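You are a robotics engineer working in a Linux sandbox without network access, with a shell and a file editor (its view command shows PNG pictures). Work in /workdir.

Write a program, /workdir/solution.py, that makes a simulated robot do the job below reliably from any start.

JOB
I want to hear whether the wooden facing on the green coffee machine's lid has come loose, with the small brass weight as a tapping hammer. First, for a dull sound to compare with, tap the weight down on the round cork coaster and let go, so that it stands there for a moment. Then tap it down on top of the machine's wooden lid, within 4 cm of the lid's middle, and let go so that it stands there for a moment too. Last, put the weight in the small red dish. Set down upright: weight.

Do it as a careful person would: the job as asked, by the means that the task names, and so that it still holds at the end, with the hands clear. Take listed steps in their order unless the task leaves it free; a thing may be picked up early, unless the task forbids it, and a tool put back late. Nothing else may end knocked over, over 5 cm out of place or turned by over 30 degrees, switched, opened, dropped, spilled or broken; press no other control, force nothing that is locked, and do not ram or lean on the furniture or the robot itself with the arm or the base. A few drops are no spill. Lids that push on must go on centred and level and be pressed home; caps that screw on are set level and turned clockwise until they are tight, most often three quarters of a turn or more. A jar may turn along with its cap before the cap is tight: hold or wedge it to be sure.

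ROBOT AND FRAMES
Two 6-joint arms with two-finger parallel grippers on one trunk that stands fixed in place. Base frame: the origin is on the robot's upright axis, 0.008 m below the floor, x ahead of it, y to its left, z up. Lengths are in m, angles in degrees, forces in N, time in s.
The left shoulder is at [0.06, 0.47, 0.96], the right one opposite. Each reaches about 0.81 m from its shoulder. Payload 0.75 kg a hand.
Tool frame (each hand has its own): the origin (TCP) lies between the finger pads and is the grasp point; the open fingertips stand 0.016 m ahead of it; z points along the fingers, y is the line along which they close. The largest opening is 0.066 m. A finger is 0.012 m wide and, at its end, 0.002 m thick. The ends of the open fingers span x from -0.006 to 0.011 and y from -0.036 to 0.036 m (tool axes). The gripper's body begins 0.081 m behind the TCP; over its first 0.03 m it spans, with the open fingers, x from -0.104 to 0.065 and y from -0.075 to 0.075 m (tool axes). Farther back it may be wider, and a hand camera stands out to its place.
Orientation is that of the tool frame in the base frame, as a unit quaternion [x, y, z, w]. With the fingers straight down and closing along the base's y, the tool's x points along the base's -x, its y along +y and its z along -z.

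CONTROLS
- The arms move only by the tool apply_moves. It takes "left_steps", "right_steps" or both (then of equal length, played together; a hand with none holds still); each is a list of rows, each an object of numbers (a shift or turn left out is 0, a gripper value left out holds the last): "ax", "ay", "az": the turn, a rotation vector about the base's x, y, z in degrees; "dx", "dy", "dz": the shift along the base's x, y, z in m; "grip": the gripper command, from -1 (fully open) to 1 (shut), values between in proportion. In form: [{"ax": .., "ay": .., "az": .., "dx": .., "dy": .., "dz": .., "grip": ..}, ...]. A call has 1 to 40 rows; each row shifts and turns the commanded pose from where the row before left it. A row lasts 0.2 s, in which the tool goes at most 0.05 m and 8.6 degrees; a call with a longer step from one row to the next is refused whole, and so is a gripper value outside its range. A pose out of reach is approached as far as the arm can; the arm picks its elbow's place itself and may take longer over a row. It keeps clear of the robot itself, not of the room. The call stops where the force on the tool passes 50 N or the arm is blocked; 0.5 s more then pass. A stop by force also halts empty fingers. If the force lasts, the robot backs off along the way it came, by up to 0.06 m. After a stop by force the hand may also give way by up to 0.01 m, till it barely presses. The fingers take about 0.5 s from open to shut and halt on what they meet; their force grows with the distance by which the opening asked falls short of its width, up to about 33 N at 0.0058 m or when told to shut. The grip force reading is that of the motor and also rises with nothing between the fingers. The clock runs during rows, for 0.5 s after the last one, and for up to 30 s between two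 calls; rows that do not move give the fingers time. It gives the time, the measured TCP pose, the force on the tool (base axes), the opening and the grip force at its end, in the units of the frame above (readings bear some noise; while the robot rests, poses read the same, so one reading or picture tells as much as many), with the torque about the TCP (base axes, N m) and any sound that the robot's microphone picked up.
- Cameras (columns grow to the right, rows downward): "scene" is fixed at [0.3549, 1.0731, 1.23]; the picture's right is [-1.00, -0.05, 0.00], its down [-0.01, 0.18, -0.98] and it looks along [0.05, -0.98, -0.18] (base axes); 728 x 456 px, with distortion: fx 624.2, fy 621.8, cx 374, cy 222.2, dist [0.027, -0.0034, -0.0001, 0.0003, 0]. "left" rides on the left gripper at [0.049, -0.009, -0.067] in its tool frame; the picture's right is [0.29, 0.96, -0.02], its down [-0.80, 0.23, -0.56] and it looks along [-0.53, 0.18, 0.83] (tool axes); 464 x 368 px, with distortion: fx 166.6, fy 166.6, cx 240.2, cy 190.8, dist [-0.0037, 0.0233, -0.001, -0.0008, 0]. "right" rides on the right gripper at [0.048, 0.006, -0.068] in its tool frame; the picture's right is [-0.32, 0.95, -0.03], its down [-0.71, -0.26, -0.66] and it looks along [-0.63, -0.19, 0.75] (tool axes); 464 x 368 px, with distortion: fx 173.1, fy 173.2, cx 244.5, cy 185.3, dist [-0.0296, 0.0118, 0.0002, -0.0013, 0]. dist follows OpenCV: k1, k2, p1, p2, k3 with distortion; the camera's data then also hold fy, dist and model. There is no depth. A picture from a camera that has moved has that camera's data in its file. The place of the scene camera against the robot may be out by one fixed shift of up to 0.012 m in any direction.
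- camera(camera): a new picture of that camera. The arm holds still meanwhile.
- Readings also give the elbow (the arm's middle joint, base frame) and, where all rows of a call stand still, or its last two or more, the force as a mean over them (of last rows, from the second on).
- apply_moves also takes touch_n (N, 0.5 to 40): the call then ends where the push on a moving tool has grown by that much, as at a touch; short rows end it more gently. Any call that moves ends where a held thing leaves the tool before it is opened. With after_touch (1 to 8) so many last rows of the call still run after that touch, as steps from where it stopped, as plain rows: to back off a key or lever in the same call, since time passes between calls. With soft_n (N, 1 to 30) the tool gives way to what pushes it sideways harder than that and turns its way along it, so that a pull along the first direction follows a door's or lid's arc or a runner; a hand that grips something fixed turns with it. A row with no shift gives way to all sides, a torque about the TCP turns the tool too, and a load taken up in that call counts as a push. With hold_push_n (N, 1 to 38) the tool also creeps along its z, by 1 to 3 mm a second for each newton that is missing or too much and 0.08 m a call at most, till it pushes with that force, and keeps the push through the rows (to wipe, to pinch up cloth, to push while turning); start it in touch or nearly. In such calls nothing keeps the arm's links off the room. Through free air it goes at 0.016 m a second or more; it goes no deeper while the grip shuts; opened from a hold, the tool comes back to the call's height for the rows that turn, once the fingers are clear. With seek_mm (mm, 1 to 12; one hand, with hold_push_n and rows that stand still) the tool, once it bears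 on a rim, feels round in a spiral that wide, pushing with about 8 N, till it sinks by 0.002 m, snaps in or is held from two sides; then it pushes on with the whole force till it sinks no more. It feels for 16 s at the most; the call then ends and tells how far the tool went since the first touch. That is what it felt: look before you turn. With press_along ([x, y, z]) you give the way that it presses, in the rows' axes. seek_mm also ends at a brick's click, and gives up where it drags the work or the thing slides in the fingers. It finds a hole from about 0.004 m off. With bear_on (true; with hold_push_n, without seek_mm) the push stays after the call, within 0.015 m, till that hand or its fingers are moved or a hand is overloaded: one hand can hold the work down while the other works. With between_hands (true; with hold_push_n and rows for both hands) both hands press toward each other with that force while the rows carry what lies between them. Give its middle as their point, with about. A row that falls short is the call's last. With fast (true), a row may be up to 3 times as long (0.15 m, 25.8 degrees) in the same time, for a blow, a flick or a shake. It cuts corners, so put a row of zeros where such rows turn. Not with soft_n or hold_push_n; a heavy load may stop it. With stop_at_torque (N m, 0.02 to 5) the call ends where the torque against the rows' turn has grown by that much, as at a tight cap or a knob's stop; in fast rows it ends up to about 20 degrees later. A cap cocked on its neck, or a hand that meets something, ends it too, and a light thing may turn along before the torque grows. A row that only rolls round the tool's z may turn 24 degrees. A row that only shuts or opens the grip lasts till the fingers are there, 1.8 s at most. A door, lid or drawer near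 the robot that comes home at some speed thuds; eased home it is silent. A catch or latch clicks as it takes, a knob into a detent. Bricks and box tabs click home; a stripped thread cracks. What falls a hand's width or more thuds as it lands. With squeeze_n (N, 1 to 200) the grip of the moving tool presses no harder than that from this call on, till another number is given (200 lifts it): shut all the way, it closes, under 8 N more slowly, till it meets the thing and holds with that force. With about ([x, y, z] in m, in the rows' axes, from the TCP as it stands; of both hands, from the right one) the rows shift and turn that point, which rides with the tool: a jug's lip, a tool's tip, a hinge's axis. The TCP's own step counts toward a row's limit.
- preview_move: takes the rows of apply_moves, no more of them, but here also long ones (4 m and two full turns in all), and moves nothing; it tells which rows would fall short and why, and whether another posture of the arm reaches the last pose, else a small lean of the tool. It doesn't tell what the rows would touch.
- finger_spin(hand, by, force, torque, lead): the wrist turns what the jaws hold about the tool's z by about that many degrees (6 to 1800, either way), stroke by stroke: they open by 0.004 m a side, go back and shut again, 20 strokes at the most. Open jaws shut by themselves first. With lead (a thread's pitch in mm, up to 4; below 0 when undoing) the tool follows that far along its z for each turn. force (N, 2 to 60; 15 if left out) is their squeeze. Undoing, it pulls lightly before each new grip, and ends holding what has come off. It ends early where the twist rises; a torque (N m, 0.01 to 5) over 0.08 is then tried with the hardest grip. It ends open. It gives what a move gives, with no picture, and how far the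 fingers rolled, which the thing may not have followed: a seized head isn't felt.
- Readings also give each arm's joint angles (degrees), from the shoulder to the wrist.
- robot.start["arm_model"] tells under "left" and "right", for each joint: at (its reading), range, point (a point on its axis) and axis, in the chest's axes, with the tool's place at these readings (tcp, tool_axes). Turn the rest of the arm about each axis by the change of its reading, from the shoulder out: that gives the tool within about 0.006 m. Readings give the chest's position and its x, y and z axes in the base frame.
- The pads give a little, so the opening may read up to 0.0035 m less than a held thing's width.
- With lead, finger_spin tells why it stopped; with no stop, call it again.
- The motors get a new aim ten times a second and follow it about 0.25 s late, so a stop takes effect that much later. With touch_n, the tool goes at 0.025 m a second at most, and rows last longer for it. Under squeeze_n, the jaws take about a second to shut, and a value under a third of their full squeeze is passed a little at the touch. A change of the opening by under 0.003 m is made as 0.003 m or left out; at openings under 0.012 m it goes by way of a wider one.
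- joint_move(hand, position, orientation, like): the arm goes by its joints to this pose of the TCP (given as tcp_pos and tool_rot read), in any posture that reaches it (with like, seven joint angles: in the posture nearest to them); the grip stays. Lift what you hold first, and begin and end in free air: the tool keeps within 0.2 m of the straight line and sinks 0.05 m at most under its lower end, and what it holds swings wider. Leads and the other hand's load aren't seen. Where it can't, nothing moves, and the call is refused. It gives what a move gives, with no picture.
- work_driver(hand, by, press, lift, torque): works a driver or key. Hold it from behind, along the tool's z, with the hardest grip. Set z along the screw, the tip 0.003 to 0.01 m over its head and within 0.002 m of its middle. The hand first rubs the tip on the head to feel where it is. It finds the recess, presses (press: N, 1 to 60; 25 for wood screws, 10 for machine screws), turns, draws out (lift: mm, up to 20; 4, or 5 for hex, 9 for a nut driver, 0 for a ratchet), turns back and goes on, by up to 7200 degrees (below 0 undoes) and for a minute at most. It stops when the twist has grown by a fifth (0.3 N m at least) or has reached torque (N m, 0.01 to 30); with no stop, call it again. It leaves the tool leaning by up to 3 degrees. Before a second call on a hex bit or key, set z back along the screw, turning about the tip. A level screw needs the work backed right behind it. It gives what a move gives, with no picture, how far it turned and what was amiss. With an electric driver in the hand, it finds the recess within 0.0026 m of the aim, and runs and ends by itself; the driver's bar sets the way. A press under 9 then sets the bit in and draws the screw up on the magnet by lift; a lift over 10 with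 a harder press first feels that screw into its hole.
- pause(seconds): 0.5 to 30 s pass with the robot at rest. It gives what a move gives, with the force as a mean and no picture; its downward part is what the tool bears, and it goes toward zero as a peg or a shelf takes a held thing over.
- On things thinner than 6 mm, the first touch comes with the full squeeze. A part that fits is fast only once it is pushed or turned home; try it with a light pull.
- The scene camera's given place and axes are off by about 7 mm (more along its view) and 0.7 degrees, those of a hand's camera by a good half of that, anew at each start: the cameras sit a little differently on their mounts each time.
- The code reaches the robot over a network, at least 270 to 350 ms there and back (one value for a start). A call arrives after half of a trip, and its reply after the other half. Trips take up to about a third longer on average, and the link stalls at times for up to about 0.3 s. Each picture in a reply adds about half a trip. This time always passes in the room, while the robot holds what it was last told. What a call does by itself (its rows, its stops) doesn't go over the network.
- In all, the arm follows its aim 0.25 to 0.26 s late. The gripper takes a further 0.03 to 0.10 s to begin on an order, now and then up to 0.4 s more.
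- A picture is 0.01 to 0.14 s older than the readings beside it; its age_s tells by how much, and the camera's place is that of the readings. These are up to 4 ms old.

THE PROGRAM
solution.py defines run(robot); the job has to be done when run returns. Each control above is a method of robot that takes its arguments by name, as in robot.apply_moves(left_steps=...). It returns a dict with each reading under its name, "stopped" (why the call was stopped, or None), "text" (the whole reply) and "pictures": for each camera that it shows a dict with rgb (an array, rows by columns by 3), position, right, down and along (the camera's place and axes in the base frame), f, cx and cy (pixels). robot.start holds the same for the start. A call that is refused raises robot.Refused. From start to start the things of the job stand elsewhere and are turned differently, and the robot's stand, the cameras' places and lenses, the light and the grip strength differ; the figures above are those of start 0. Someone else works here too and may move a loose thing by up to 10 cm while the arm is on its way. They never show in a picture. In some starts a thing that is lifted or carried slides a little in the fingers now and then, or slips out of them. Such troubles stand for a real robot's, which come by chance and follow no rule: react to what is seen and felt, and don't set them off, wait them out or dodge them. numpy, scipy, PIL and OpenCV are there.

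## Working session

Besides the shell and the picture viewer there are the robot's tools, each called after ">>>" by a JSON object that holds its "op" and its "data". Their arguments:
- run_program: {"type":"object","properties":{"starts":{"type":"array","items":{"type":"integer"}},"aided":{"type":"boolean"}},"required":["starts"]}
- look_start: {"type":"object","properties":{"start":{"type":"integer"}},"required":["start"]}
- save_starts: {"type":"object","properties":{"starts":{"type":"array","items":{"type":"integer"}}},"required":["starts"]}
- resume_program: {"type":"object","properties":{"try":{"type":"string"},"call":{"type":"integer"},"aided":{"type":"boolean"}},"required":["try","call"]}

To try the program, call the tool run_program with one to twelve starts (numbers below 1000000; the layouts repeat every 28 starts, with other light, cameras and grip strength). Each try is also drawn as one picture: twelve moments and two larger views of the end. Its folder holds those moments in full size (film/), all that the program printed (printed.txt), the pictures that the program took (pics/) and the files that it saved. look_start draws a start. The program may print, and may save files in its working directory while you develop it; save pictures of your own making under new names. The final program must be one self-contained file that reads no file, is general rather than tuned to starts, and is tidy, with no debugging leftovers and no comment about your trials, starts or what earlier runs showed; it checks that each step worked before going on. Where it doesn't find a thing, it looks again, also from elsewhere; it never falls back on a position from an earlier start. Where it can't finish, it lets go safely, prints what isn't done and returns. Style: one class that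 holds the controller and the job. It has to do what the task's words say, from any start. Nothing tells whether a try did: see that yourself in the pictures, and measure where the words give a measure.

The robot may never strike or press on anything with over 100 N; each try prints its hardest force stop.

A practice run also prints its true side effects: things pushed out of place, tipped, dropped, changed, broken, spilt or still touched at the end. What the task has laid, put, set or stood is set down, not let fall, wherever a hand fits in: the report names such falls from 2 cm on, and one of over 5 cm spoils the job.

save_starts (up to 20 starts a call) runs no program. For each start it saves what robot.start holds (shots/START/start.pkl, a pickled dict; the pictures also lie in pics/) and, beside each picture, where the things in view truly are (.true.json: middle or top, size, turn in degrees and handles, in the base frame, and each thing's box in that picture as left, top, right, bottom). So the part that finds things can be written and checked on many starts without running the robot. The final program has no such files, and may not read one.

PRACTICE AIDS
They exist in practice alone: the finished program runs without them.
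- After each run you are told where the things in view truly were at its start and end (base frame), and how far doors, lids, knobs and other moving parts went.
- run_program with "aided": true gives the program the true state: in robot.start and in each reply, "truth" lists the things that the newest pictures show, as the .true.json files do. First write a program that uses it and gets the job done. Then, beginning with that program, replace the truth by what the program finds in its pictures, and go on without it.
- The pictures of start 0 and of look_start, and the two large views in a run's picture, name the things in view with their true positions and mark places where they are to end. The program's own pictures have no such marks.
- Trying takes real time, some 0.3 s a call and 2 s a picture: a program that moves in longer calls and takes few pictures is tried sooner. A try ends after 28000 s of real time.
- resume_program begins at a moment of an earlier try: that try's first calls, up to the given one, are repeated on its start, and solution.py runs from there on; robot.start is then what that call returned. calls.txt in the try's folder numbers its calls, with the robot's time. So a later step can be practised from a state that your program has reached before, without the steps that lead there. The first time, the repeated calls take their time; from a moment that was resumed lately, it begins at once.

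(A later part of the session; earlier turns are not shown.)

```bash
cd /workdir && wc src.py && cat src.py
```

```text
  966  5791 50838 src.py
"""Tap the brass weight on the coaster and on the coffee machine's lid, then put it in the dish.

The readings of the arms and cameras are some degrees off, so one Kalman filter estimates their
errors together with the places of the things, from outlines in the pictures.  The lid can only be
reached with a leaning hand and the dish only with a steep one; where no single grip serves both
ends of a move, the weight is stood on the bare counter and taken anew.
"""
from collections import namedtuple
from types import SimpleNamespace

import cv2
import numpy as np
from scipy.ndimage import map_coordinates
from scipy.spatial.transform import Rotation

DEG = np.pi / 180
UP = np.array([0.0, 0.0, 1.0])
HANDS = ("left", "right")
THINGS = ("coaster", "dish", "lid", "weight")


def turn(vector):
    return Rotation.from_rotvec(vector).as_matrix()


def turn_between(first, second):
    return Rotation.from_matrix(second @ first.T).as_rotvec()


def wrap(angle):
    return (angle + np.pi) % (2 * np.pi) - np.pi


def unit(vectors):
    return vectors / (np.linalg.norm(vectors, axis=-1, keepdims=True) + 1e-12)


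def grid(*axes):
    return np.stack(np.meshgrid(*axes, indexing="ij"), -1).reshape(-1, len(axes)).astype(float)


def rings(radius, *heights, count=32):
    angle, z = grid(np.arange(count) * 2 * np.pi / count, heights).T
    return np.c_[radius * np.cos(angle), radius * np.sin(angle), z]


def ramp(value, low, high):
    return np.clip((value - low) / (high - low), 0, 1)


def sample(image, pixels, outside=0.0):
    """The image's values at pixels given as (column, row)."""
    if image.ndim == 3:
        return np.stack([sample(image[..., c], pixels, outside) for c in range(3)], -1)
    return map_coordinates(image, [pixels[..., 1], pixels[..., 0]], order=1, cval=outside)


def tints(colour):
    """Log ratios red/green and green/blue of white-balanced colours; shade leaves them alone."""
    logs = np.log(colour + 0.03)
    return logs[..., 0] - logs[..., 1], logs[..., 1] - logs[..., 2]


def box_distance(points, low, high):
    beyond = np.maximum(np.subtract(low, points), np.subtract(points, high))
    return np.linalg.norm(np.maximum(beyond, 0), axis=-1) + np.minimum(beyond.max(-1), 0)


# Things at their nominal size, as convex parts over a point of the surface that they stand on.
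# The lid's x points to the machine's front, a lying weight's to its knob.  Of the dish, the edge
# of its red inside is seen; the weight's side mirrors that red, so that only its top shows there.
WEIGHT = [rings(0.0113, 0.0005, 0.0195), rings(0.0055, 0.025, 0.030)]
SHAPES = {
    "weight": WEIGHT,
    "weight's top": [rings(0.0113, 0.0195), WEIGHT[1]],
    "lying weight": [part[:, ::-1] + [-0.010, 0, 0.0113] for part in WEIGHT],
    "coaster": [rings(0.0394, 0.0005, 0.0055)],
    "dish": [rings(0.0345, 0.031)],
    "lid": [np.vstack([rings(0.030, 0.228, 0.233) + [0.030, 0, 0],
                       grid([-0.067], [-0.030, 0.030], [0.228, 0.233])]),
            grid([0.055, 0.078], [-0.0135, 0.0135], [0.228, 0.232])],
}
SEATS = {"coaster": (0, 0, 0.0055), "dish": (0, 0, 0.006), "lid": (0.010, 0, 0.233), "counter": (0, 0, 0)}
SEAT_RADIUS = 0.022
MACHINE = [((-0.215, -0.042, 0.140), (0.078, 0.042, 0.233)),
           ((-0.215, -0.048, 0.000), (-0.015, 0.048, 0.227)),
           ((-0.215, -0.048, 0.000), (0.088, 0.048, 0.022))]
ROBOT_STAND = ((-1.0, -1.0, 0.0), (0.18, 1.0, 0.833))
COUNTER_HEIGHT = 0.80  # a loose first guess; the cameras measure it

# The hand, in tool axes.
JOINTS = [0, 1, 3, 4, 5, 6]
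OPEN, NARROW = 0.066, 0.035
PINCH = np.array([0.003, 0.0, 0.008])
PINCH_HEIGHT = 0.0135
TIPS = np.array([0.004, 0.0, 0.016])
FINGER = [np.vstack([grid([-0.001, 0.009], [0, 0.002], [0.0165]), grid([-0.009, 0.019], [0, 0.020], [-0.028])]),
          np.vstack([grid([-0.009, 0.019], [0, 0.034], [-0.028]), grid([-0.014, 0.024], [0, 0.046], [-0.036, -0.06])])]
FINGER_EDGES = 0.001 * np.array([[(-5.2, 0, -5.5), (-1.3, 0, 16.5)], [(-1.3, 0, 16.5), (8.6, 0, 16.5)],
                                 [(8.6, 1.8, 16.5), (13.4, 10.4, -5.5)],
                                 [(1.3, 0, -20), (5, 0, -6)], [(5, 0, -6), (8.7, 0, -20)]])
HAND = np.vstack([grid([-0.018, 0.036], [-0.06, -0.035, 0.035, 0.06], [-0.045]),
                  grid([-0.02, 0.03], [-0.075, -0.04, 0, 0.04, 0.075], [-0.06, -0.095]),
                  grid([0.068], [-0.025, 0, 0.025], [-0.075]), grid([0.052], [-0.025, 0, 0.025], [-0.062]),
                  grid([-0.104, -0.06], [-0.025, 0.025], [-0.095, -0.14]),
                  grid([-0.03, 0.03], [-0.03, 0.03], [-0.15, -0.2])])
OPEN_TIPS = np.vstack([grid([0.004], [-0.036, 0.036], [0.016]), grid([-0.006, 0.016], [-0.046, 0.046], [-0.012])])
WRIST = 0.2
ARM_LENGTH, REACH = 0.606, 0.602
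CRANK = 11.3 * DEG  # the elbow's reading with the arm straight
LEANS = (-40 * DEG, 48 * DEG)  # beyond these, the gripper's body comes near the counter
HOVER = 0.085
PLAY = np.array([0.12, 0.85, 0.25, 0.0, 0.18, 0.0]) * DEG  # how far a joint's aim leads before it yields
PARKED = np.array([0, -19, 90, 0, 109, 0]) * DEG
LOOKOUTS = [((0.34, 0.08, 1.06), 5), ((0.40, 0.20, 1.17), 15), ((0.26, 0.02, 1.05), 25), ((0.32, 0.24, 1.00), 5)]

Stance = namedtuple("Stance", "lean twist", defaults=[0.0])
Grip = namedtuple("Grip", "cost hand stance upright")


class Unfinished(Exception):
    """The job can't go on."""


class TapTest:
    def __init__(self, robot):
        self.robot = robot
        self.reply = robot.start
        self.arms = {hand: self.make_arm(hand) for hand in HANDS}
        self.white = {}
        self.bare_views = []
        self.start_filter()

    # ------------------------------------------------------------------ the filter

    def start_filter(self):
        """A thing is (x, y, z, yaw, scale); a camera's error is a shift and a turn."""
        spreads = {"scene": [0.010] * 3 + [0.7 * DEG] * 3, "slack": [0.001] * 6, "edge": [1.0]}
        for hand in HANDS:
            spreads[hand] = [0.0007] * 3 + [0.45 * DEG] * 3
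            spreads[hand + " joints"] = np.array([1.0, 1.0, 1.0, 3.0, 2.5, 3.0]) * DEG
            spreads[hand + " sag"] = np.array([0.01, 1.0, 1.5, 0.01, 6.0, 0.01]) * DEG
        for name in THINGS + ("counter",):
            spreads[name] = [0.3, 0.3, 0.0003, 1.0, 0.012]
        ends = np.cumsum([len(spread) for spread in spreads.values()])
        self.at = {name: np.arange(end - len(spreads[name]), end) for name, end in zip(spreads, ends)}
        self.state = np.zeros(ends[-1])
        self.cov = np.diag(np.concatenate(list(spreads.values())) ** 2)
        for slot, mean, spread in ((2, COUNTER_HEIGHT, 0.04), (4, 1.02, 0.04)):
            shared = [self.at[name][slot] for name in THINGS + ("counter",)]
            self.state[shared] = mean
            self.cov[np.ix_(shared, shared)] += spread ** 2
        self.known, self.support, self.form = set(), "counter", "weight"

    def forget(self, index, mean, spread):
        self.state[index] = mean
        self.cov[index, :] = self.cov[:, index] = 0
        self.cov[index, index] = np.square(spread)

    def rest_weight(self, support):
        """Tie the weight's height to that of its support."""
        height, link = self.at["weight"][2], np.eye(len(self.state))
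        link[height] = 0
        link[height, self.at[support][[2, 4]]] = 1, SEATS[support][2]
        self.state, self.cov = link @ self.state, link @ self.cov @ link.T
        self.cov[height, height] += 0.001 ** 2

    def fuse(self, misfit, index, guess):
        """Robust iterated Kalman update; gives state, covariance, surprise and the misfit left."""
        state = guess.copy()
        for width in (20.0, 3.0, 1.5, 1.5):
            error = misfit(state)
            slope = np.zeros((len(error), len(state)))
            for i in index:
                nudged = state.copy()
                nudged[i] += 1e-5
                slope[:, i] = (misfit(nudged) - error) / 1e-5
            noise = np.diag(1.2 ** 2 * (1 + (error / width) ** 2))
            inverse = np.linalg.inv(slope @ self.cov @ slope.T + noise)
            pull = slope.T @ inverse @ (slope @ (state - self.state) - error)
            state = self.state + self.cov @ pull
        cov = self.cov - self.cov @ slope.T @ inverse @ slope @ self.cov
        return state, (cov + cov.T) / 2, pull @ self.cov @ pull, misfit(state)

    def thing(self, name):
        return self.state[self.at[name]]

    @staticmethod
    def placed(poses, points):
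        """Points of a thing's shape in the base frame, for one pose or many."""
        poses, points = np.asarray(poses)[..., None, :], np.atleast_2d(points)
        cos, sin = np.cos(poses[..., 3]), np.sin(poses[..., 3])
        x, y, z = points.T
        return poses[..., :3] + poses[..., 4:] * np.stack([cos * x - sin * y, sin * x + cos * y, z + 0 * cos], -1)

    def local(self, name, points):
        pose = self.thing(name)
        return (points - pose[:3]) @ turn(UP * pose[3]) / pose[4]

    def seat(self, name):
        return self.placed(self.thing(name), SEATS[name])[0]

    # ------------------------------------------------------------------ kinematics

    def make_arm(self, hand):
        model, chest = self.reply["arm_model"][hand], np.array(self.reply["chest position"])
        return SimpleNamespace(
            at=np.array(model["at"])[JOINTS] * DEG, points=np.array(model["point"])[JOINTS] + chest,
            axes=unit(np.array(model["axis"])[JOINTS]), tcp=np.array(model["tcp"]) + chest,
            tool=Rotation.from_matrix(np.transpose(model["tool_axes"])).as_matrix(),
            aim=None, play=np.zeros(6), held=None, parked=False)

    def forward(self, hand, joints):
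        """The TCP, the tool's axes and the Jacobian at these joint angles."""
        arm = self.arms[hand]
        frame, origin, axes, points = np.eye(3), np.zeros(3), [], []
        for axis, point, step in zip(arm.axes, arm.points, turn(arm.axes * (joints - arm.at)[:, None])):
            axes.append(frame @ axis)
            points.append(frame @ point + origin)
            origin = origin + frame @ (point - step @ point)
            frame = frame @ step
        tcp = frame @ arm.tcp + origin
        return tcp, frame @ arm.tool, np.c_[np.cross(axes, tcp - points), axes].T

    def true_forward(self, hand, joints, state=None):
        """As forward, with the joints' estimated offsets and sag."""
        state = self.state if state is None else state
        lever = -self.forward(hand, joints)[2][2]
        return self.forward(hand, joints + state[self.at[hand + " joints"]] + lever * state[self.at[hand + " sag"]])

    def joints(self, hand):
        """The joint readings, refined by the finer reading of the TCP."""
        joints = np.array(self.reply[hand + "_joint angles"])[JOINTS] * DEG
        tcp, _, jacobian = self.forward(hand, joints)
        shift = jacobian[:3]
        return joints + shift.T @ np.linalg.solve(shift @ shift.T + 1e-3 * np.eye(3), self.reply[hand + "_tcp_pos"] - tcp)

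    def tool_point(self, hand, point):
        tcp, axes, _ = self.true_forward(hand, self.joints(hand))
        return tcp + axes @ point

    def bearing(self, hand, place):
        out = place - self.arms[hand].points[1]
        return np.arctan2(out[1], out[0])

    def tool_axes(self, hand, place, stance):
        """The fingers lean from straight down away from the shoulder, then twist about the upright."""
        return turn(UP * (self.bearing(hand, place) + stance.twist)) @ turn([0, np.pi - stance.lean, 0])

    def posture(self, hand, wrist, axes, twisted):
        """Nominal joint angles for this place of the wrist and these tool axes."""
        arm = self.arms[hand]
        out = wrist - arm.points[1]
        rise, fold = np.arcsin(unit(out)[2]), np.arccos(min(np.linalg.norm(out), REACH) / ARM_LENGTH)
        joints = np.array([self.bearing(hand, wrist) * arm.axes[0, 2], np.pi / 2 - CRANK - rise - fold, CRANK + 2 * fold, 0, 0, 0])
        _, straight, jacobian = self.forward(hand, joints)
        rest = straight.T @ axes
        roll = np.arctan2(rest[1, 2], rest[0, 2]) if twisted else 0.0
        rest = turn(-roll * UP) @ rest
        signs = np.sign((jacobian[3:, 3:] * straight[:, [2, 1, 2]]).sum(0))
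        joints[3:] = signs * [roll, np.arctan2(rest[0, 2], rest[2, 2]), np.arctan2(rest[1, 0], rest[1, 1])]
        return joints

    def solve(self, hand, place, stance, point=PINCH):
        """Joint readings at which this point of the tool truly is at that place."""
        axes, weights = self.tool_axes(hand, place, stance), np.array([1, 1, 1, 0.1, 0.1, 0.02])

        def settle(free):
            for _ in range(40):
                tcp, now, jacobian = self.true_forward(hand, joints)
                jacobian[:3] += np.cross(jacobian[3:].T, now @ point).T
                error = np.r_[place - tcp - now @ point, turn_between(now, axes)] * weights
                slope = jacobian[:, free] * weights[:, None]
                step = np.linalg.solve(slope.T @ slope + 1e-6 * np.eye(len(free)), slope.T @ error)
                joints[free] += step * min(1, 0.3 / (np.abs(step).max() + 1e-12))
                joints[2] = max(joints[2], 19 * DEG)
                if np.abs(step).max() < 1e-5:
                    break

        joints = self.posture(hand, place - axes @ (point + WRIST * UP), axes, stance.twist)
        if stance.twist:
            settle([0, 1, 2, 3, 4, 5])
        roll, reading = joints[3] * (abs(joints[3]) > 4 * DEG), self.joints(hand)[3]
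        joints[3] = reading if abs(roll - reading) < 2 * DEG else roll
        settle([0, 1, 2, 4, 5])
        return joints

    # ------------------------------------------------------------------ motion

    def take_aim(self, hand):
        """Make the commanded pose known by commanding the present one."""
        arm, joints = self.arms[hand], self.joints(hand)
        tcp, axes, _ = self.forward(hand, joints)
        self.reply = self.robot.joint_move(hand=hand, position=tcp.tolist(), like=np.insert(joints / DEG, 2, 0).tolist(),
                                           orientation=Rotation.from_matrix(axes).as_quat().tolist())
        arm.aim, arm.play = joints, np.zeros(6)

    def send(self, hand, rows):
        """Run rows; False where the arm was stopped or fell short."""
        for first in range(0, len(rows), 40):
            self.reply = self.robot.apply_moves(**{hand + "_steps": rows[first:first + 40]})
            if self.reply["stopped"] or "out of reach" in self.reply["text"]:
                return False
        return True

    def drive(self, hand, joints, pace=0.03):
        """Move straight in joint space, leading each joint by its friction."""
        arm = self.arms[hand]
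        if arm.aim is None:
            self.take_aim(hand)
        start = self.joints(hand)
        change = joints - start
        lead = np.where(np.abs(change) > 0.06 * DEG, np.sign(change) * PLAY, arm.play)
        first = arm.aim + lead - arm.play
< truncated lines 317-673 >
... + " joints"]
            self.cov[index, index] += (0.04 * DEG) ** 2
        self.prepare(view)
        self.note("view", view)
        carrying = any(arm.held is not None for arm in self.arms.values())
        skipped = {"weight": carrying, "lid": view.camera not in HANDS}
        seen = {name for name in THINGS if not skipped.get(name) and self.sight(view, name)}
        self.note("studied", view, seen)
        return seen

    def look(self, camera):
        return self.study(self.snap(camera))

    def overlook(self, hand, place, lean):
        """Take a picture from this place (y counts toward the hand's own side)."""
        self.give_room(hand)
        side = np.sign(self.arms[hand].points[1, 1])
        self.travel(hand, self.solve(hand, np.multiply(place, [1, side, 1]), Stance(lean * DEG)))
        self.reply = self.robot.pause(seconds=0.5)
        return self.snap(hand)

    def survey(self):
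        """Calibrate both hand cameras and find the things."""
        first = {camera: self.make_view(camera, picture) for camera, picture in self.robot.start["pictures"].items()}
        self.study(first["scene"])
        for hand in HANDS[::-1]:
            views = [self.overlook(hand, (0.27, 0.16, 1.16), 5)]
            self.set_jaws(hand, NARROW)
            views.append(self.snap(hand))
            self.set_jaws(hand, OPEN)
            views.append(self.overlook(hand, (0.38, 0.12, 1.19), 22))
            self.calibrate(hand, views + [first[hand]])
            for view in views[::2]:
                self.study(view)
                self.bare_views.append(view)
        for name in THINGS:
            self.find(name)

    def find(self, name):
        """Look for a thing from one place after another, unless it is known where it is."""
        hands = sorted(HANDS, key=lambda hand: (self.arms[hand].held is None, self.arms[hand].parked))
        for hand in hands:
            for place, lean in LOOKOUTS:
                if name not in self.known:
                    self.study(self.overlook(hand, place, lean))
        if name not in self.known:
            raise Unfinished(f"the {name} is not to be seen")

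    # ------------------------------------------------------------------ planning

    def slant(self, hand, place, stance):
        """The way in to a place, for each metre of height."""
        heading = self.bearing(hand, place) + stance.twist
        return UP - np.tan(stance.lean / 2) * np.array([np.cos(heading), np.sin(heading), 0])

    def awkwardness(self, hand, foot, stance, support):
        """What speaks against holding the weight there in this stance: stretch and tight room."""
        axes = self.tool_axes(hand, foot, stance)
        tcp = foot + PINCH_HEIGHT * UP - axes @ PINCH
        wrist = tcp - WRIST * axes[:, 2]
        stretch = np.linalg.norm(wrist - self.arms[hand].points[1])
        if stretch > REACH or (support == "dish" and abs(stance.lean) > 27 * DEG):
            return np.inf
        roll, bend, spin = np.abs(self.posture(hand, wrist, axes, stance.twist)[3:]) / DEG
        way = np.array([0, 0.04, 0.08])[:, None, None] * self.slant(hand, foot, stance)
        room = self.clearance(tcp + HAND @ axes.T + way)
        if room < 0.003 or roll > 100 or spin > 160 or bend > 112 or (stance.twist and bend < 22):
            return np.inf
        return ((max(0, stretch - 0.585) / 0.008) ** 2 + (max(0, 0.03 - room) / 0.008) ** 2
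                + ((abs(stance.lean) / DEG - 22) / 20) ** 2 + (stance.lean < 0) + bool(stance.twist) * (6 + abs(stance.twist)))

    def grips(self, hand, foot, support, form, twists=(0,)):
        """Ways to take the weight there, each with the lean at which it can then be stood up."""
        if form == "lying weight":
            knob = self.thing("weight")[3] - self.bearing(hand, foot)
            options = [(Stance(side * lean, twist * (abs(twist) > 12 * DEG)), side * (lean - np.pi / 2))
                       for side, twist in ((1, wrap(knob + np.pi)), (-1, wrap(knob)))
                       for lean in np.arange(16, 51, 4) * DEG]
        else:
            options = [(Stance(lean, twist * DEG), lean) for lean in np.arange(0, 57, 2) * DEG for twist in twists]
        for stance, upright in options:
            cost = self.awkwardness(hand, foot, stance, support) + 0.3 * self.arms[hand].parked
            lean = np.clip(upright, *LEANS) if form == "lying weight" else upright
            if np.isfinite(cost):
                yield Grip(cost + ((upright - lean) / (6 * DEG)) ** 2, hand, stance, lean)

    def best_grip(self, grips, seat, support):
        """The grip that serves best for setting the weight down there, with its whole cost."""
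        extra = {(hand, lean): self.awkwardness(hand, seat, Stance(lean), support)
                 for hand, lean in {(grip.hand, grip.upright) for grip in grips}}
        return min((grip._replace(cost=grip.cost + extra[grip.hand, grip.upright]) for grip in grips),
                   default=Grip(np.inf, None, None, None))

    def bare_spots(self):
        for spot in grid(np.arange(0.28, 0.47, 0.035), np.arange(-0.21, 0.22, 0.035), [self.thing("counter")[2]]):
            points = spot + np.vstack([rings(radius, 0, count=12) for radius in (0.015, 0.035, 0.055)])
            bare = np.any([sample(view.bare * view.free, self.project(view, points)) > 0.99 for view in self.bare_views], 0)
            if bare.mean() > 0.97 and min(np.linalg.norm(self.local(name, spot)) for name in ("coaster", "dish")) > 0.08:
                yield spot

    def plan(self, grips, target):
        """Which of these grips to use, and where to go with it: to the target, or first to the counter."""
        seat, goal = self.seat(target), target
        grip = self.best_grip(grips, seat, target)
        if self.form == "lying weight":
            grip = grip._replace(cost=np.inf)
        for spot in self.bare_spots() if grip.cost > 12 else ():
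            first = self.best_grip(grips, spot, "counter")
            if first.cost + 6 < grip.cost:
                onward = [other for hand in HANDS for other in self.grips(hand, spot, "counter", "weight")]
                cost = first.cost + 6 + self.best_grip(onward, seat, target).cost
                if cost < grip.cost:
                    grip, goal = first._replace(cost=cost), "counter"
                    self.forget(self.at["counter"][:2], spot[:2], 0.001)
        if not np.isfinite(grip.cost):
            raise Unfinished(f"no hand can take the weight to the {target}")
        self.note("plan", goal, grip)
        return grip, goal

    # ------------------------------------------------------------------ the job

    def carrier(self):
        """The hand that holds the weight; one that has lost it is opened."""
        for hand, arm in self.arms.items():
            if arm.held is not None and not self.holds(hand):
                print("The weight slipped out of the fingers.")
                arm.held, self.form = None, "weight"
                self.withdraw(hand, 0.03)
                self.set_jaws(hand, OPEN)
        return next((hand for hand, arm in self.arms.items() if arm.held is not None), None)

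    def holds(self, hand):
        return self.reply[hand + "_width"] > 0.003

    def approach(self, hand, name, where, stance, point, heights):
        """Come down over a thing, looking at each height; False where it is lost or has changed."""
        form = self.form
        for height in heights:
            place = where()
            joints = self.solve(hand, place + height * self.slant(hand, place, stance), stance, point)
            if not (self.travel(hand, joints) if height == HOVER else self.drive(hand, joints, 0.015)):
                return False
            if self.arms[hand].held is not None and not self.holds(hand):
                return False
            if name not in self.look(hand) | {"counter"} and name not in self.look(hand):
                if name == "weight" or height > 0.04:
                    self.known.discard(name)
                    return False
            if np.linalg.norm(where() - place) > max(0.008, height / 4) or self.form != form:
                return False
        return True

    def withdraw(self, hand, height):
        """Back off upward, the way the hand came in."""
        tcp, axes, _ = self.true_forward(hand, self.joints(hand))
        place = tcp + axes @ PINCH
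        twist = wrap(np.arctan2(-axes[0, 1], axes[1, 1]) - self.bearing(hand, place))
        stance = Stance(np.arctan2(-axes[2, 0], -axes[2, 2]), twist * (abs(twist) > 11 * DEG))
        self.drive(hand, self.solve(hand, place + height * self.slant(hand, place, stance), stance), 0.015)

    def pick(self, grip):
        """Take the weight by its body; False where that did not work."""
        _, hand, stance, upright = grip
        lying = self.form == "lying weight"

        def where():
            return self.thing("weight")[:3] + PINCH_HEIGHT * UP

        self.give_room(hand)
        if not self.approach(hand, "weight", where, stance, PINCH, (HOVER, 0.05, 0.03)):
            return False
        if self.support == "dish":
            self.set_jaws(hand, NARROW)
        if not self.approach(hand, "weight", where, stance, PINCH, (0.012,)):
            return False
        for height in (0.004, 0.0005, 0, 0, 0):
            arrived = self.drive(hand, self.solve(hand, where() + height * UP, stance))
            error = where() - self.tool_point(hand, PINCH)
            self.note("pinch", hand, error)
            if not arrived or np.linalg.norm(error) > 0.008 + 3 * height:
                return False
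            if np.all(np.abs(error) < 0.0015):
                break
        if "weight" not in self.look(hand) or np.linalg.norm(where() - self.tool_point(hand, PINCH)) > 0.005:
            return False
        if not 0.017 < self.set_jaws(hand, 0, squeeze_n=200) < 0.028:
            self.set_jaws(hand, NARROW)
            return False
        tcp, axes, _ = self.true_forward(hand, self.joints(hand))
        pose = self.thing("weight")
        foot, top = self.placed(pose, [[-0.010, 0, 0.0113], [0.010, 0, 0.0113]] if lying else [[0, 0, 0], UP])
        up = unit((top - foot) @ axes * [1, 0, 1])
        self.arms[hand].held = SimpleNamespace(foot=(foot - tcp) @ axes * [1, 0, 1], stance=Stance(upright),
                                               axes=np.c_[np.cross([0, 1, 0], up), [0, 1, 0], up])
        self.known.discard("weight")
        return True

    def touch_down(self, hand, name):
        """Lower the weight in small steps till it comes no lower, then take the push off."""
        arm, seat = self.arms[hand], self.seat(name)
        heights, leads = [], []
        for _ in range(30):
            heights.append(self.tool_point(hand, arm.held.foot)[2] - seat[2])
            leads.append(arm.aim - self.joints(hand))
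            self.note("down", hand, self.tool_point(hand, arm.held.foot) - seat)
            if heights[-1] < -0.015 or not self.holds(hand):
                break
            count = 3 if heights[-1] < 0.005 else 6
            if len(heights) > count and heights[-1 - count] - heights[-1] < 0.002:
                excess = leads[-1] - leads[-1 - count]
                play, arm.play = arm.play, -np.sign(excess) * PLAY
                eased = self.drive(hand, self.joints(hand) - excess)
                arm.play = play
                return eased and heights[-1] < 0.017
            height = heights[-1] - 0.003
            place = seat + height * UP + max(height - 0.006, 0) * (self.slant(hand, seat, arm.held.stance) - UP)
            if not self.drive(hand, self.solve(hand, place, arm.held.stance, arm.held.foot)):
                break
        return False

    def set_down(self, hand, name):
        """Stand the held weight on a thing, let go and see that it stays there."""
        arm = self.arms[hand]
        held = arm.held
        if not (self.approach(hand, name, lambda: self.seat(name), held.stance, held.foot, (HOVER, 0.05, 0.022))
                and self.touch_down(hand, name)):
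            self.withdraw(hand, 0.04)
            return False
        self.forget(self.at["weight"][:2], self.tool_point(hand, held.foot)[:2], 0.003)
        self.rest_weight(name)
        self.known.add("weight")
        self.support, self.form = rest = name, "weight's top" if name == "dish" else "weight"
        self.set_jaws(hand, NARROW)
        arm.held = None
        self.withdraw(hand, 0.06)
        self.set_jaws(hand, OPEN)
        self.reply = self.robot.pause(seconds=1.5)
        if "weight" not in self.look(hand):
            self.known.discard("weight")
            self.find("weight")
        offset = np.linalg.norm(self.thing("weight")[:3] - self.seat(name))
        return (self.support, self.form) == rest and offset < SEAT_RADIUS

    def bring(self, target):
        """Take the weight from wherever it is and stand it on the target."""
        for _ in range(20):
            hand = self.carrier()
            if target not in self.known:
                self.find(target)
            elif hand:
                _, goal = self.plan([Grip(0, hand, None, self.arms[hand].held.stance.lean)], target)
                if self.set_down(hand, goal) and goal == target:
                    return
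            else:
                self.find("weight")
                foot = self.thing("weight")[:3]
                grip, _ = self.plan([grip for hand in HANDS for grip in
                                     self.grips(hand, foot, self.support, self.form, range(-90, 91, 30))], target)
                taken = self.pick(grip)
                self.withdraw(grip.hand, 0.07 if taken else 0.04)
                if not taken:
                    self.set_jaws(grip.hand, OPEN)
        raise Unfinished(f"the weight did not get to the {target}")

    def let_go(self):
        """Put the weight, if it is still held, on the nearest bare spot of the counter."""
        hand = self.carrier()
        if hand:
            stance = self.arms[hand].held.stance
            for spot in sorted(self.bare_spots(), key=lambda spot: self.awkwardness(hand, spot, stance, "counter"))[:3]:
                if self.carrier():
                    self.forget(self.at["counter"][:2], spot[:2], 0.001)
                    self.set_down(hand, "counter")

    def run(self):
        steps = ["coaster", "lid", "dish"]
        try:
            self.survey()
            while steps:
                self.bring(steps[0])
                print(f"Set down and let go: {steps.pop(0)}.")
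        except (Unfinished, self.robot.Refused) as trouble:
            print(f"Not done: {', '.join(steps)} ({trouble}).")
        try:
            self.let_go()
            for hand in HANDS:
                self.park(hand)
        except (Unfinished, self.robot.Refused) as trouble:
            print(f"The hands are not parked ({trouble}).")

    def note(self, *facts):
        pass


def run(robot):
    TapTest(robot).run()
```

```bash
cd /workdir && cat devtail.py ed.py brief.py show.py lg.py; ls
```

```text
# ======================= development wrapper =======================
import pickle, traceback
np.set_printoptions(precision=1, suppress=True, linewidth=200)
TRUE = {"weight": "hundred gram weight", "coaster": "cork coaster", "dish": "garlic dish", "lid": "capsule lid"}
class Tap:
    def __init__(s, robot):
        s.r = robot; s.start = robot.start; s.Refused = robot.Refused; s.log = [("start", {}, robot.start)]; s.truth = {}; s.eat(robot.start)
    def eat(s, r):
        s.truth.update({t["name"]: t for t in r.get("truth", [])})
    def __getattr__(s, name):
        def call(**k):
            r = getattr(s.r, name)(**k); s.log.append((name, k, r)); s.eat(r)
            ex = [l for l in r["text"].split("\n") if not l.startswith(("left_", "right_", "time_s", "chest", "taken", "stops so far", "left joints allow", "right joints allow"))]
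            if ex: OUT.append(f"#{len(s.log)-1} {name} t={r.get('time_s')} !! {ex}")
            return r
        return call
OUT = []
class Dev(TapTest):
    drawn = []
    snaps = {}
    def study(s, view):
        import copy
        s.snaps[len(s.snaps)] = dict(k=view.k, camera=view.camera, state=s.state.copy(), cov=np.array(s.cov), known=set(s.known), support=s.support, form=s.form, white=dict(s.white), held={h: copy.deepcopy(a.held) for h, a in s.arms.items()})
        return TapTest.study(s, view)
    def make_view(s, camera, picture):
        v = TapTest.make_view(s, camera, picture); v.k = len(s.robot.log) - 1; return v
    def say(s, *a): OUT.append(f"#{len(s.robot.log)-1} " + " ".join(str(x) for x in a))
    def err(s, name):
        t = s.robot.truth.get(TRUE[name]); p = s.thing(name)
        if not t: return (p[:3] * 1e3).round(0)
        return (p[:3] + [0, 0, .229 * p[4]] - t["centre"] if name == "lid" else p[:3] - np.r_[t["centre"][:2], t["foot_top_z"][0]]) * 1e3
    def note(s, what, *f):
        w = s.robot.truth.get(TRUE["weight"]); wt = w and (w["centre"], w["foot_top_z"][0], w["tilt"]) or ""
        if what == "view":
            s.im = cv2.resize(np.uint8(np.clip(f[0].rgb[..., ::-1] * (0.75 + 0.25 * f[0].free[..., None]), 0, 255)), None, fx=2, fy=2); s.line = []
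        elif what == "search": s.line += [f"{f[0][0]}:{f[1]:.2f}"] * bool(f[1] > .14)
        elif what == "fit":
            name, view, pixels, moved, surprise, left, state = f
            s.line.append(f"({'M' if moved else ''}n{len(left)} s{surprise:.0f} r{np.median(np.abs(left)):.1f} e{state[s.at['edge']][0]:.1f})")
            for p in pixels: cv2.circle(s.im, tuple(int(v) for v in p * 2 + 1), 1, (255, 0, 255) if name == "weight" else (255, 255, 0), -1)
        elif what == "studied":
            h = f[0].camera; hs = ""
            if h in HANDS and s.arms[h].held is not None and w:
                t, R, _ = s.true_forward(h, s.joints(h)); H = s.arms[h].held
                hs = f"held{((np.array(w['centre']) - t) @ R - H.foot - .0155 * H.axes[:, 2]) @ H.axes * 1e3} tilt{w['tilt']} w{s.reply[h + '_width']}"
            s.say(h, " ".join(s.line), hs, "|", " ".join(f"{n[0]}{s.err(n)}" for n in sorted(f[1])))
            cv2.putText(s.im, f"#{f[0].k} {f[0].camera} {sorted(f[1])}", (5, 25), 0, .9, (0, 255, 255), 2)
            s.drawn.append((f[0].k, s.im))
        elif what in ("down", "pinch"): s.say(what, f[1] * 1e3, "F", s.reply[f[0] + "_wrist_force"], s.reply[f[0] + "_width"], wt)
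        elif what == "form":
            b = 0.02 + 0.3 / f[1]; ly = s.form == "lying weight"
            s.line.append("<st%.2f ly%.2f>" % (f[0][0][0] - b * (not ly), max(x[0] for x in f[0][1:]) - b * ly))
        elif what == "plan": s.say("PLAN", f[0], f[1].hand, "cost %.1f" % f[1].cost, np.r_[f[1].stance or [], f[1].upright] / DEG, s.support, s.form, s.seat(f[0]) * 1e3, "t", s.reply["time_s"], "k %.3f" % s.thing("weight")[4], wt)
        else: s.say(what, *f, wt)
def run(robot):
    tap = Tap(robot); OUT.clear(); Dev.drawn = []; Dev.snaps = {}
    try: Dev(tap).run()
    except Exception: OUT.append(traceback.format_exc()); print(OUT[-1][-600:])
    if "replay" in robot.start: return
    open("notes.txt", "w").write("\n".join(OUT) + "\n"); pickle.dump(tap.log, open("log.pkl", "wb"))
    pickle.dump([(k, cv2.imencode(".jpg", im)[1]) for k, im in Dev.drawn], open("drawn.pkl", "wb"))
    pickle.dump(Dev.snaps, open("snaps.pkl", "wb"))
class Ed:
    def __init__(s,f='src.py'): s.f=f; s.s=open(f).read()
    def between(s,a,b,new):
        i=s.s.index(a);j=s.s.index(b,i) if b else len(s.s); s.s=s.s[:i]+new+s.s[j:]
    def rep(s,a,b):
        assert s.s.count(a)==1,(a,s.s.count(a)); s.s=s.s.replace(a,b)
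    def save(s): open(s.f,'w').write(s.s)
import sys,glob,re,numpy as np
for f in sorted(glob.glob(f'runs/{sys.argv[1]}*/notes.txt')):
    print('==',f);L=open(f).read().split('\n');lastheld=None
    for i,l in enumerate(L):
        nx=L[i+1] if i+1<len(L) else ''
        if 'PLAN' in l:
            if 'weight [' in l and len(l.split('[')[1].split(']')[0].split())>1: print(re.sub(r' k [\d.]+','',l)[:150])
        elif '!!' in l or not l.startswith('#'): l and print(l[:200])
        elif (' pinch ' in l and ' pinch ' not in nx) or (' down ' in l and ' down ' not in nx): print('   ',l[:120])
        m=re.search(r'held\[([^\]]*)\] tilt(\d+) w([\d.]+)',l)
        if m:
            v=np.array(m.group(1).split(),float)
            if int(m.group(2))>6 or (lastheld is not None and np.abs(v-lastheld).max()>2.5): print('    SLID?',l.split()[0],m.group(0))
            lastheld=v
        elif ' pinch ' in l: lastheld=None
import sys,pickle,cv2,glob
from mont import mont
D=pickle.load(open(glob.glob(f'runs/{sys.argv[1]}/drawn.pkl')[0],'rb'));cols=int(sys.argv[2]);sc=float(sys.argv[3]);ks=[int(a) for a in sys.argv[4:]]
mont([cv2.imdecode(j,1) for k,j in D if not ks or k in ks],'tmp/a.png',cols,sc)
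import pickle,glob,numpy as np,cv2,importlib
from types import SimpleNamespace as NS
np.set_printoptions(precision=1,suppress=True,linewidth=200)
import src
from mont import mont
def load(run): return pickle.load(open(f'runs/{run}/log.pkl','rb'))
def job(L,cls=None): return (cls or src.TapTest)(NS(start=L[0][2]))
def views(L,J,cam=None):
    out=[]
    for k,(n,a,r) in enumerate(L):
        if 'left_tcp_pos' in r: J.reply=r
        for c,p in (r.get('pictures') or {}).items():
            if cam in (None,c):
                v=J.make_view(c,p); v.k=k; v.raw=np.array(p['rgb']); v.reply=J.reply; v.truth=r.get('truth'); out.append(v)
    return out
brief.py
camerr.py
devtail.py
ed.py
errfit.py
exp_base.py
fing.py
kin.py
lg.py
lidshape.py
logs.py
mont.py
pics
reach.py
runs
shots
show.py
solution.py
src.py
src_v1.py
start0
t1.py
t2.py
t3.py
t4.py
t5.py
t6.py
t7.py
tab.py
tmp
vis0.py
```

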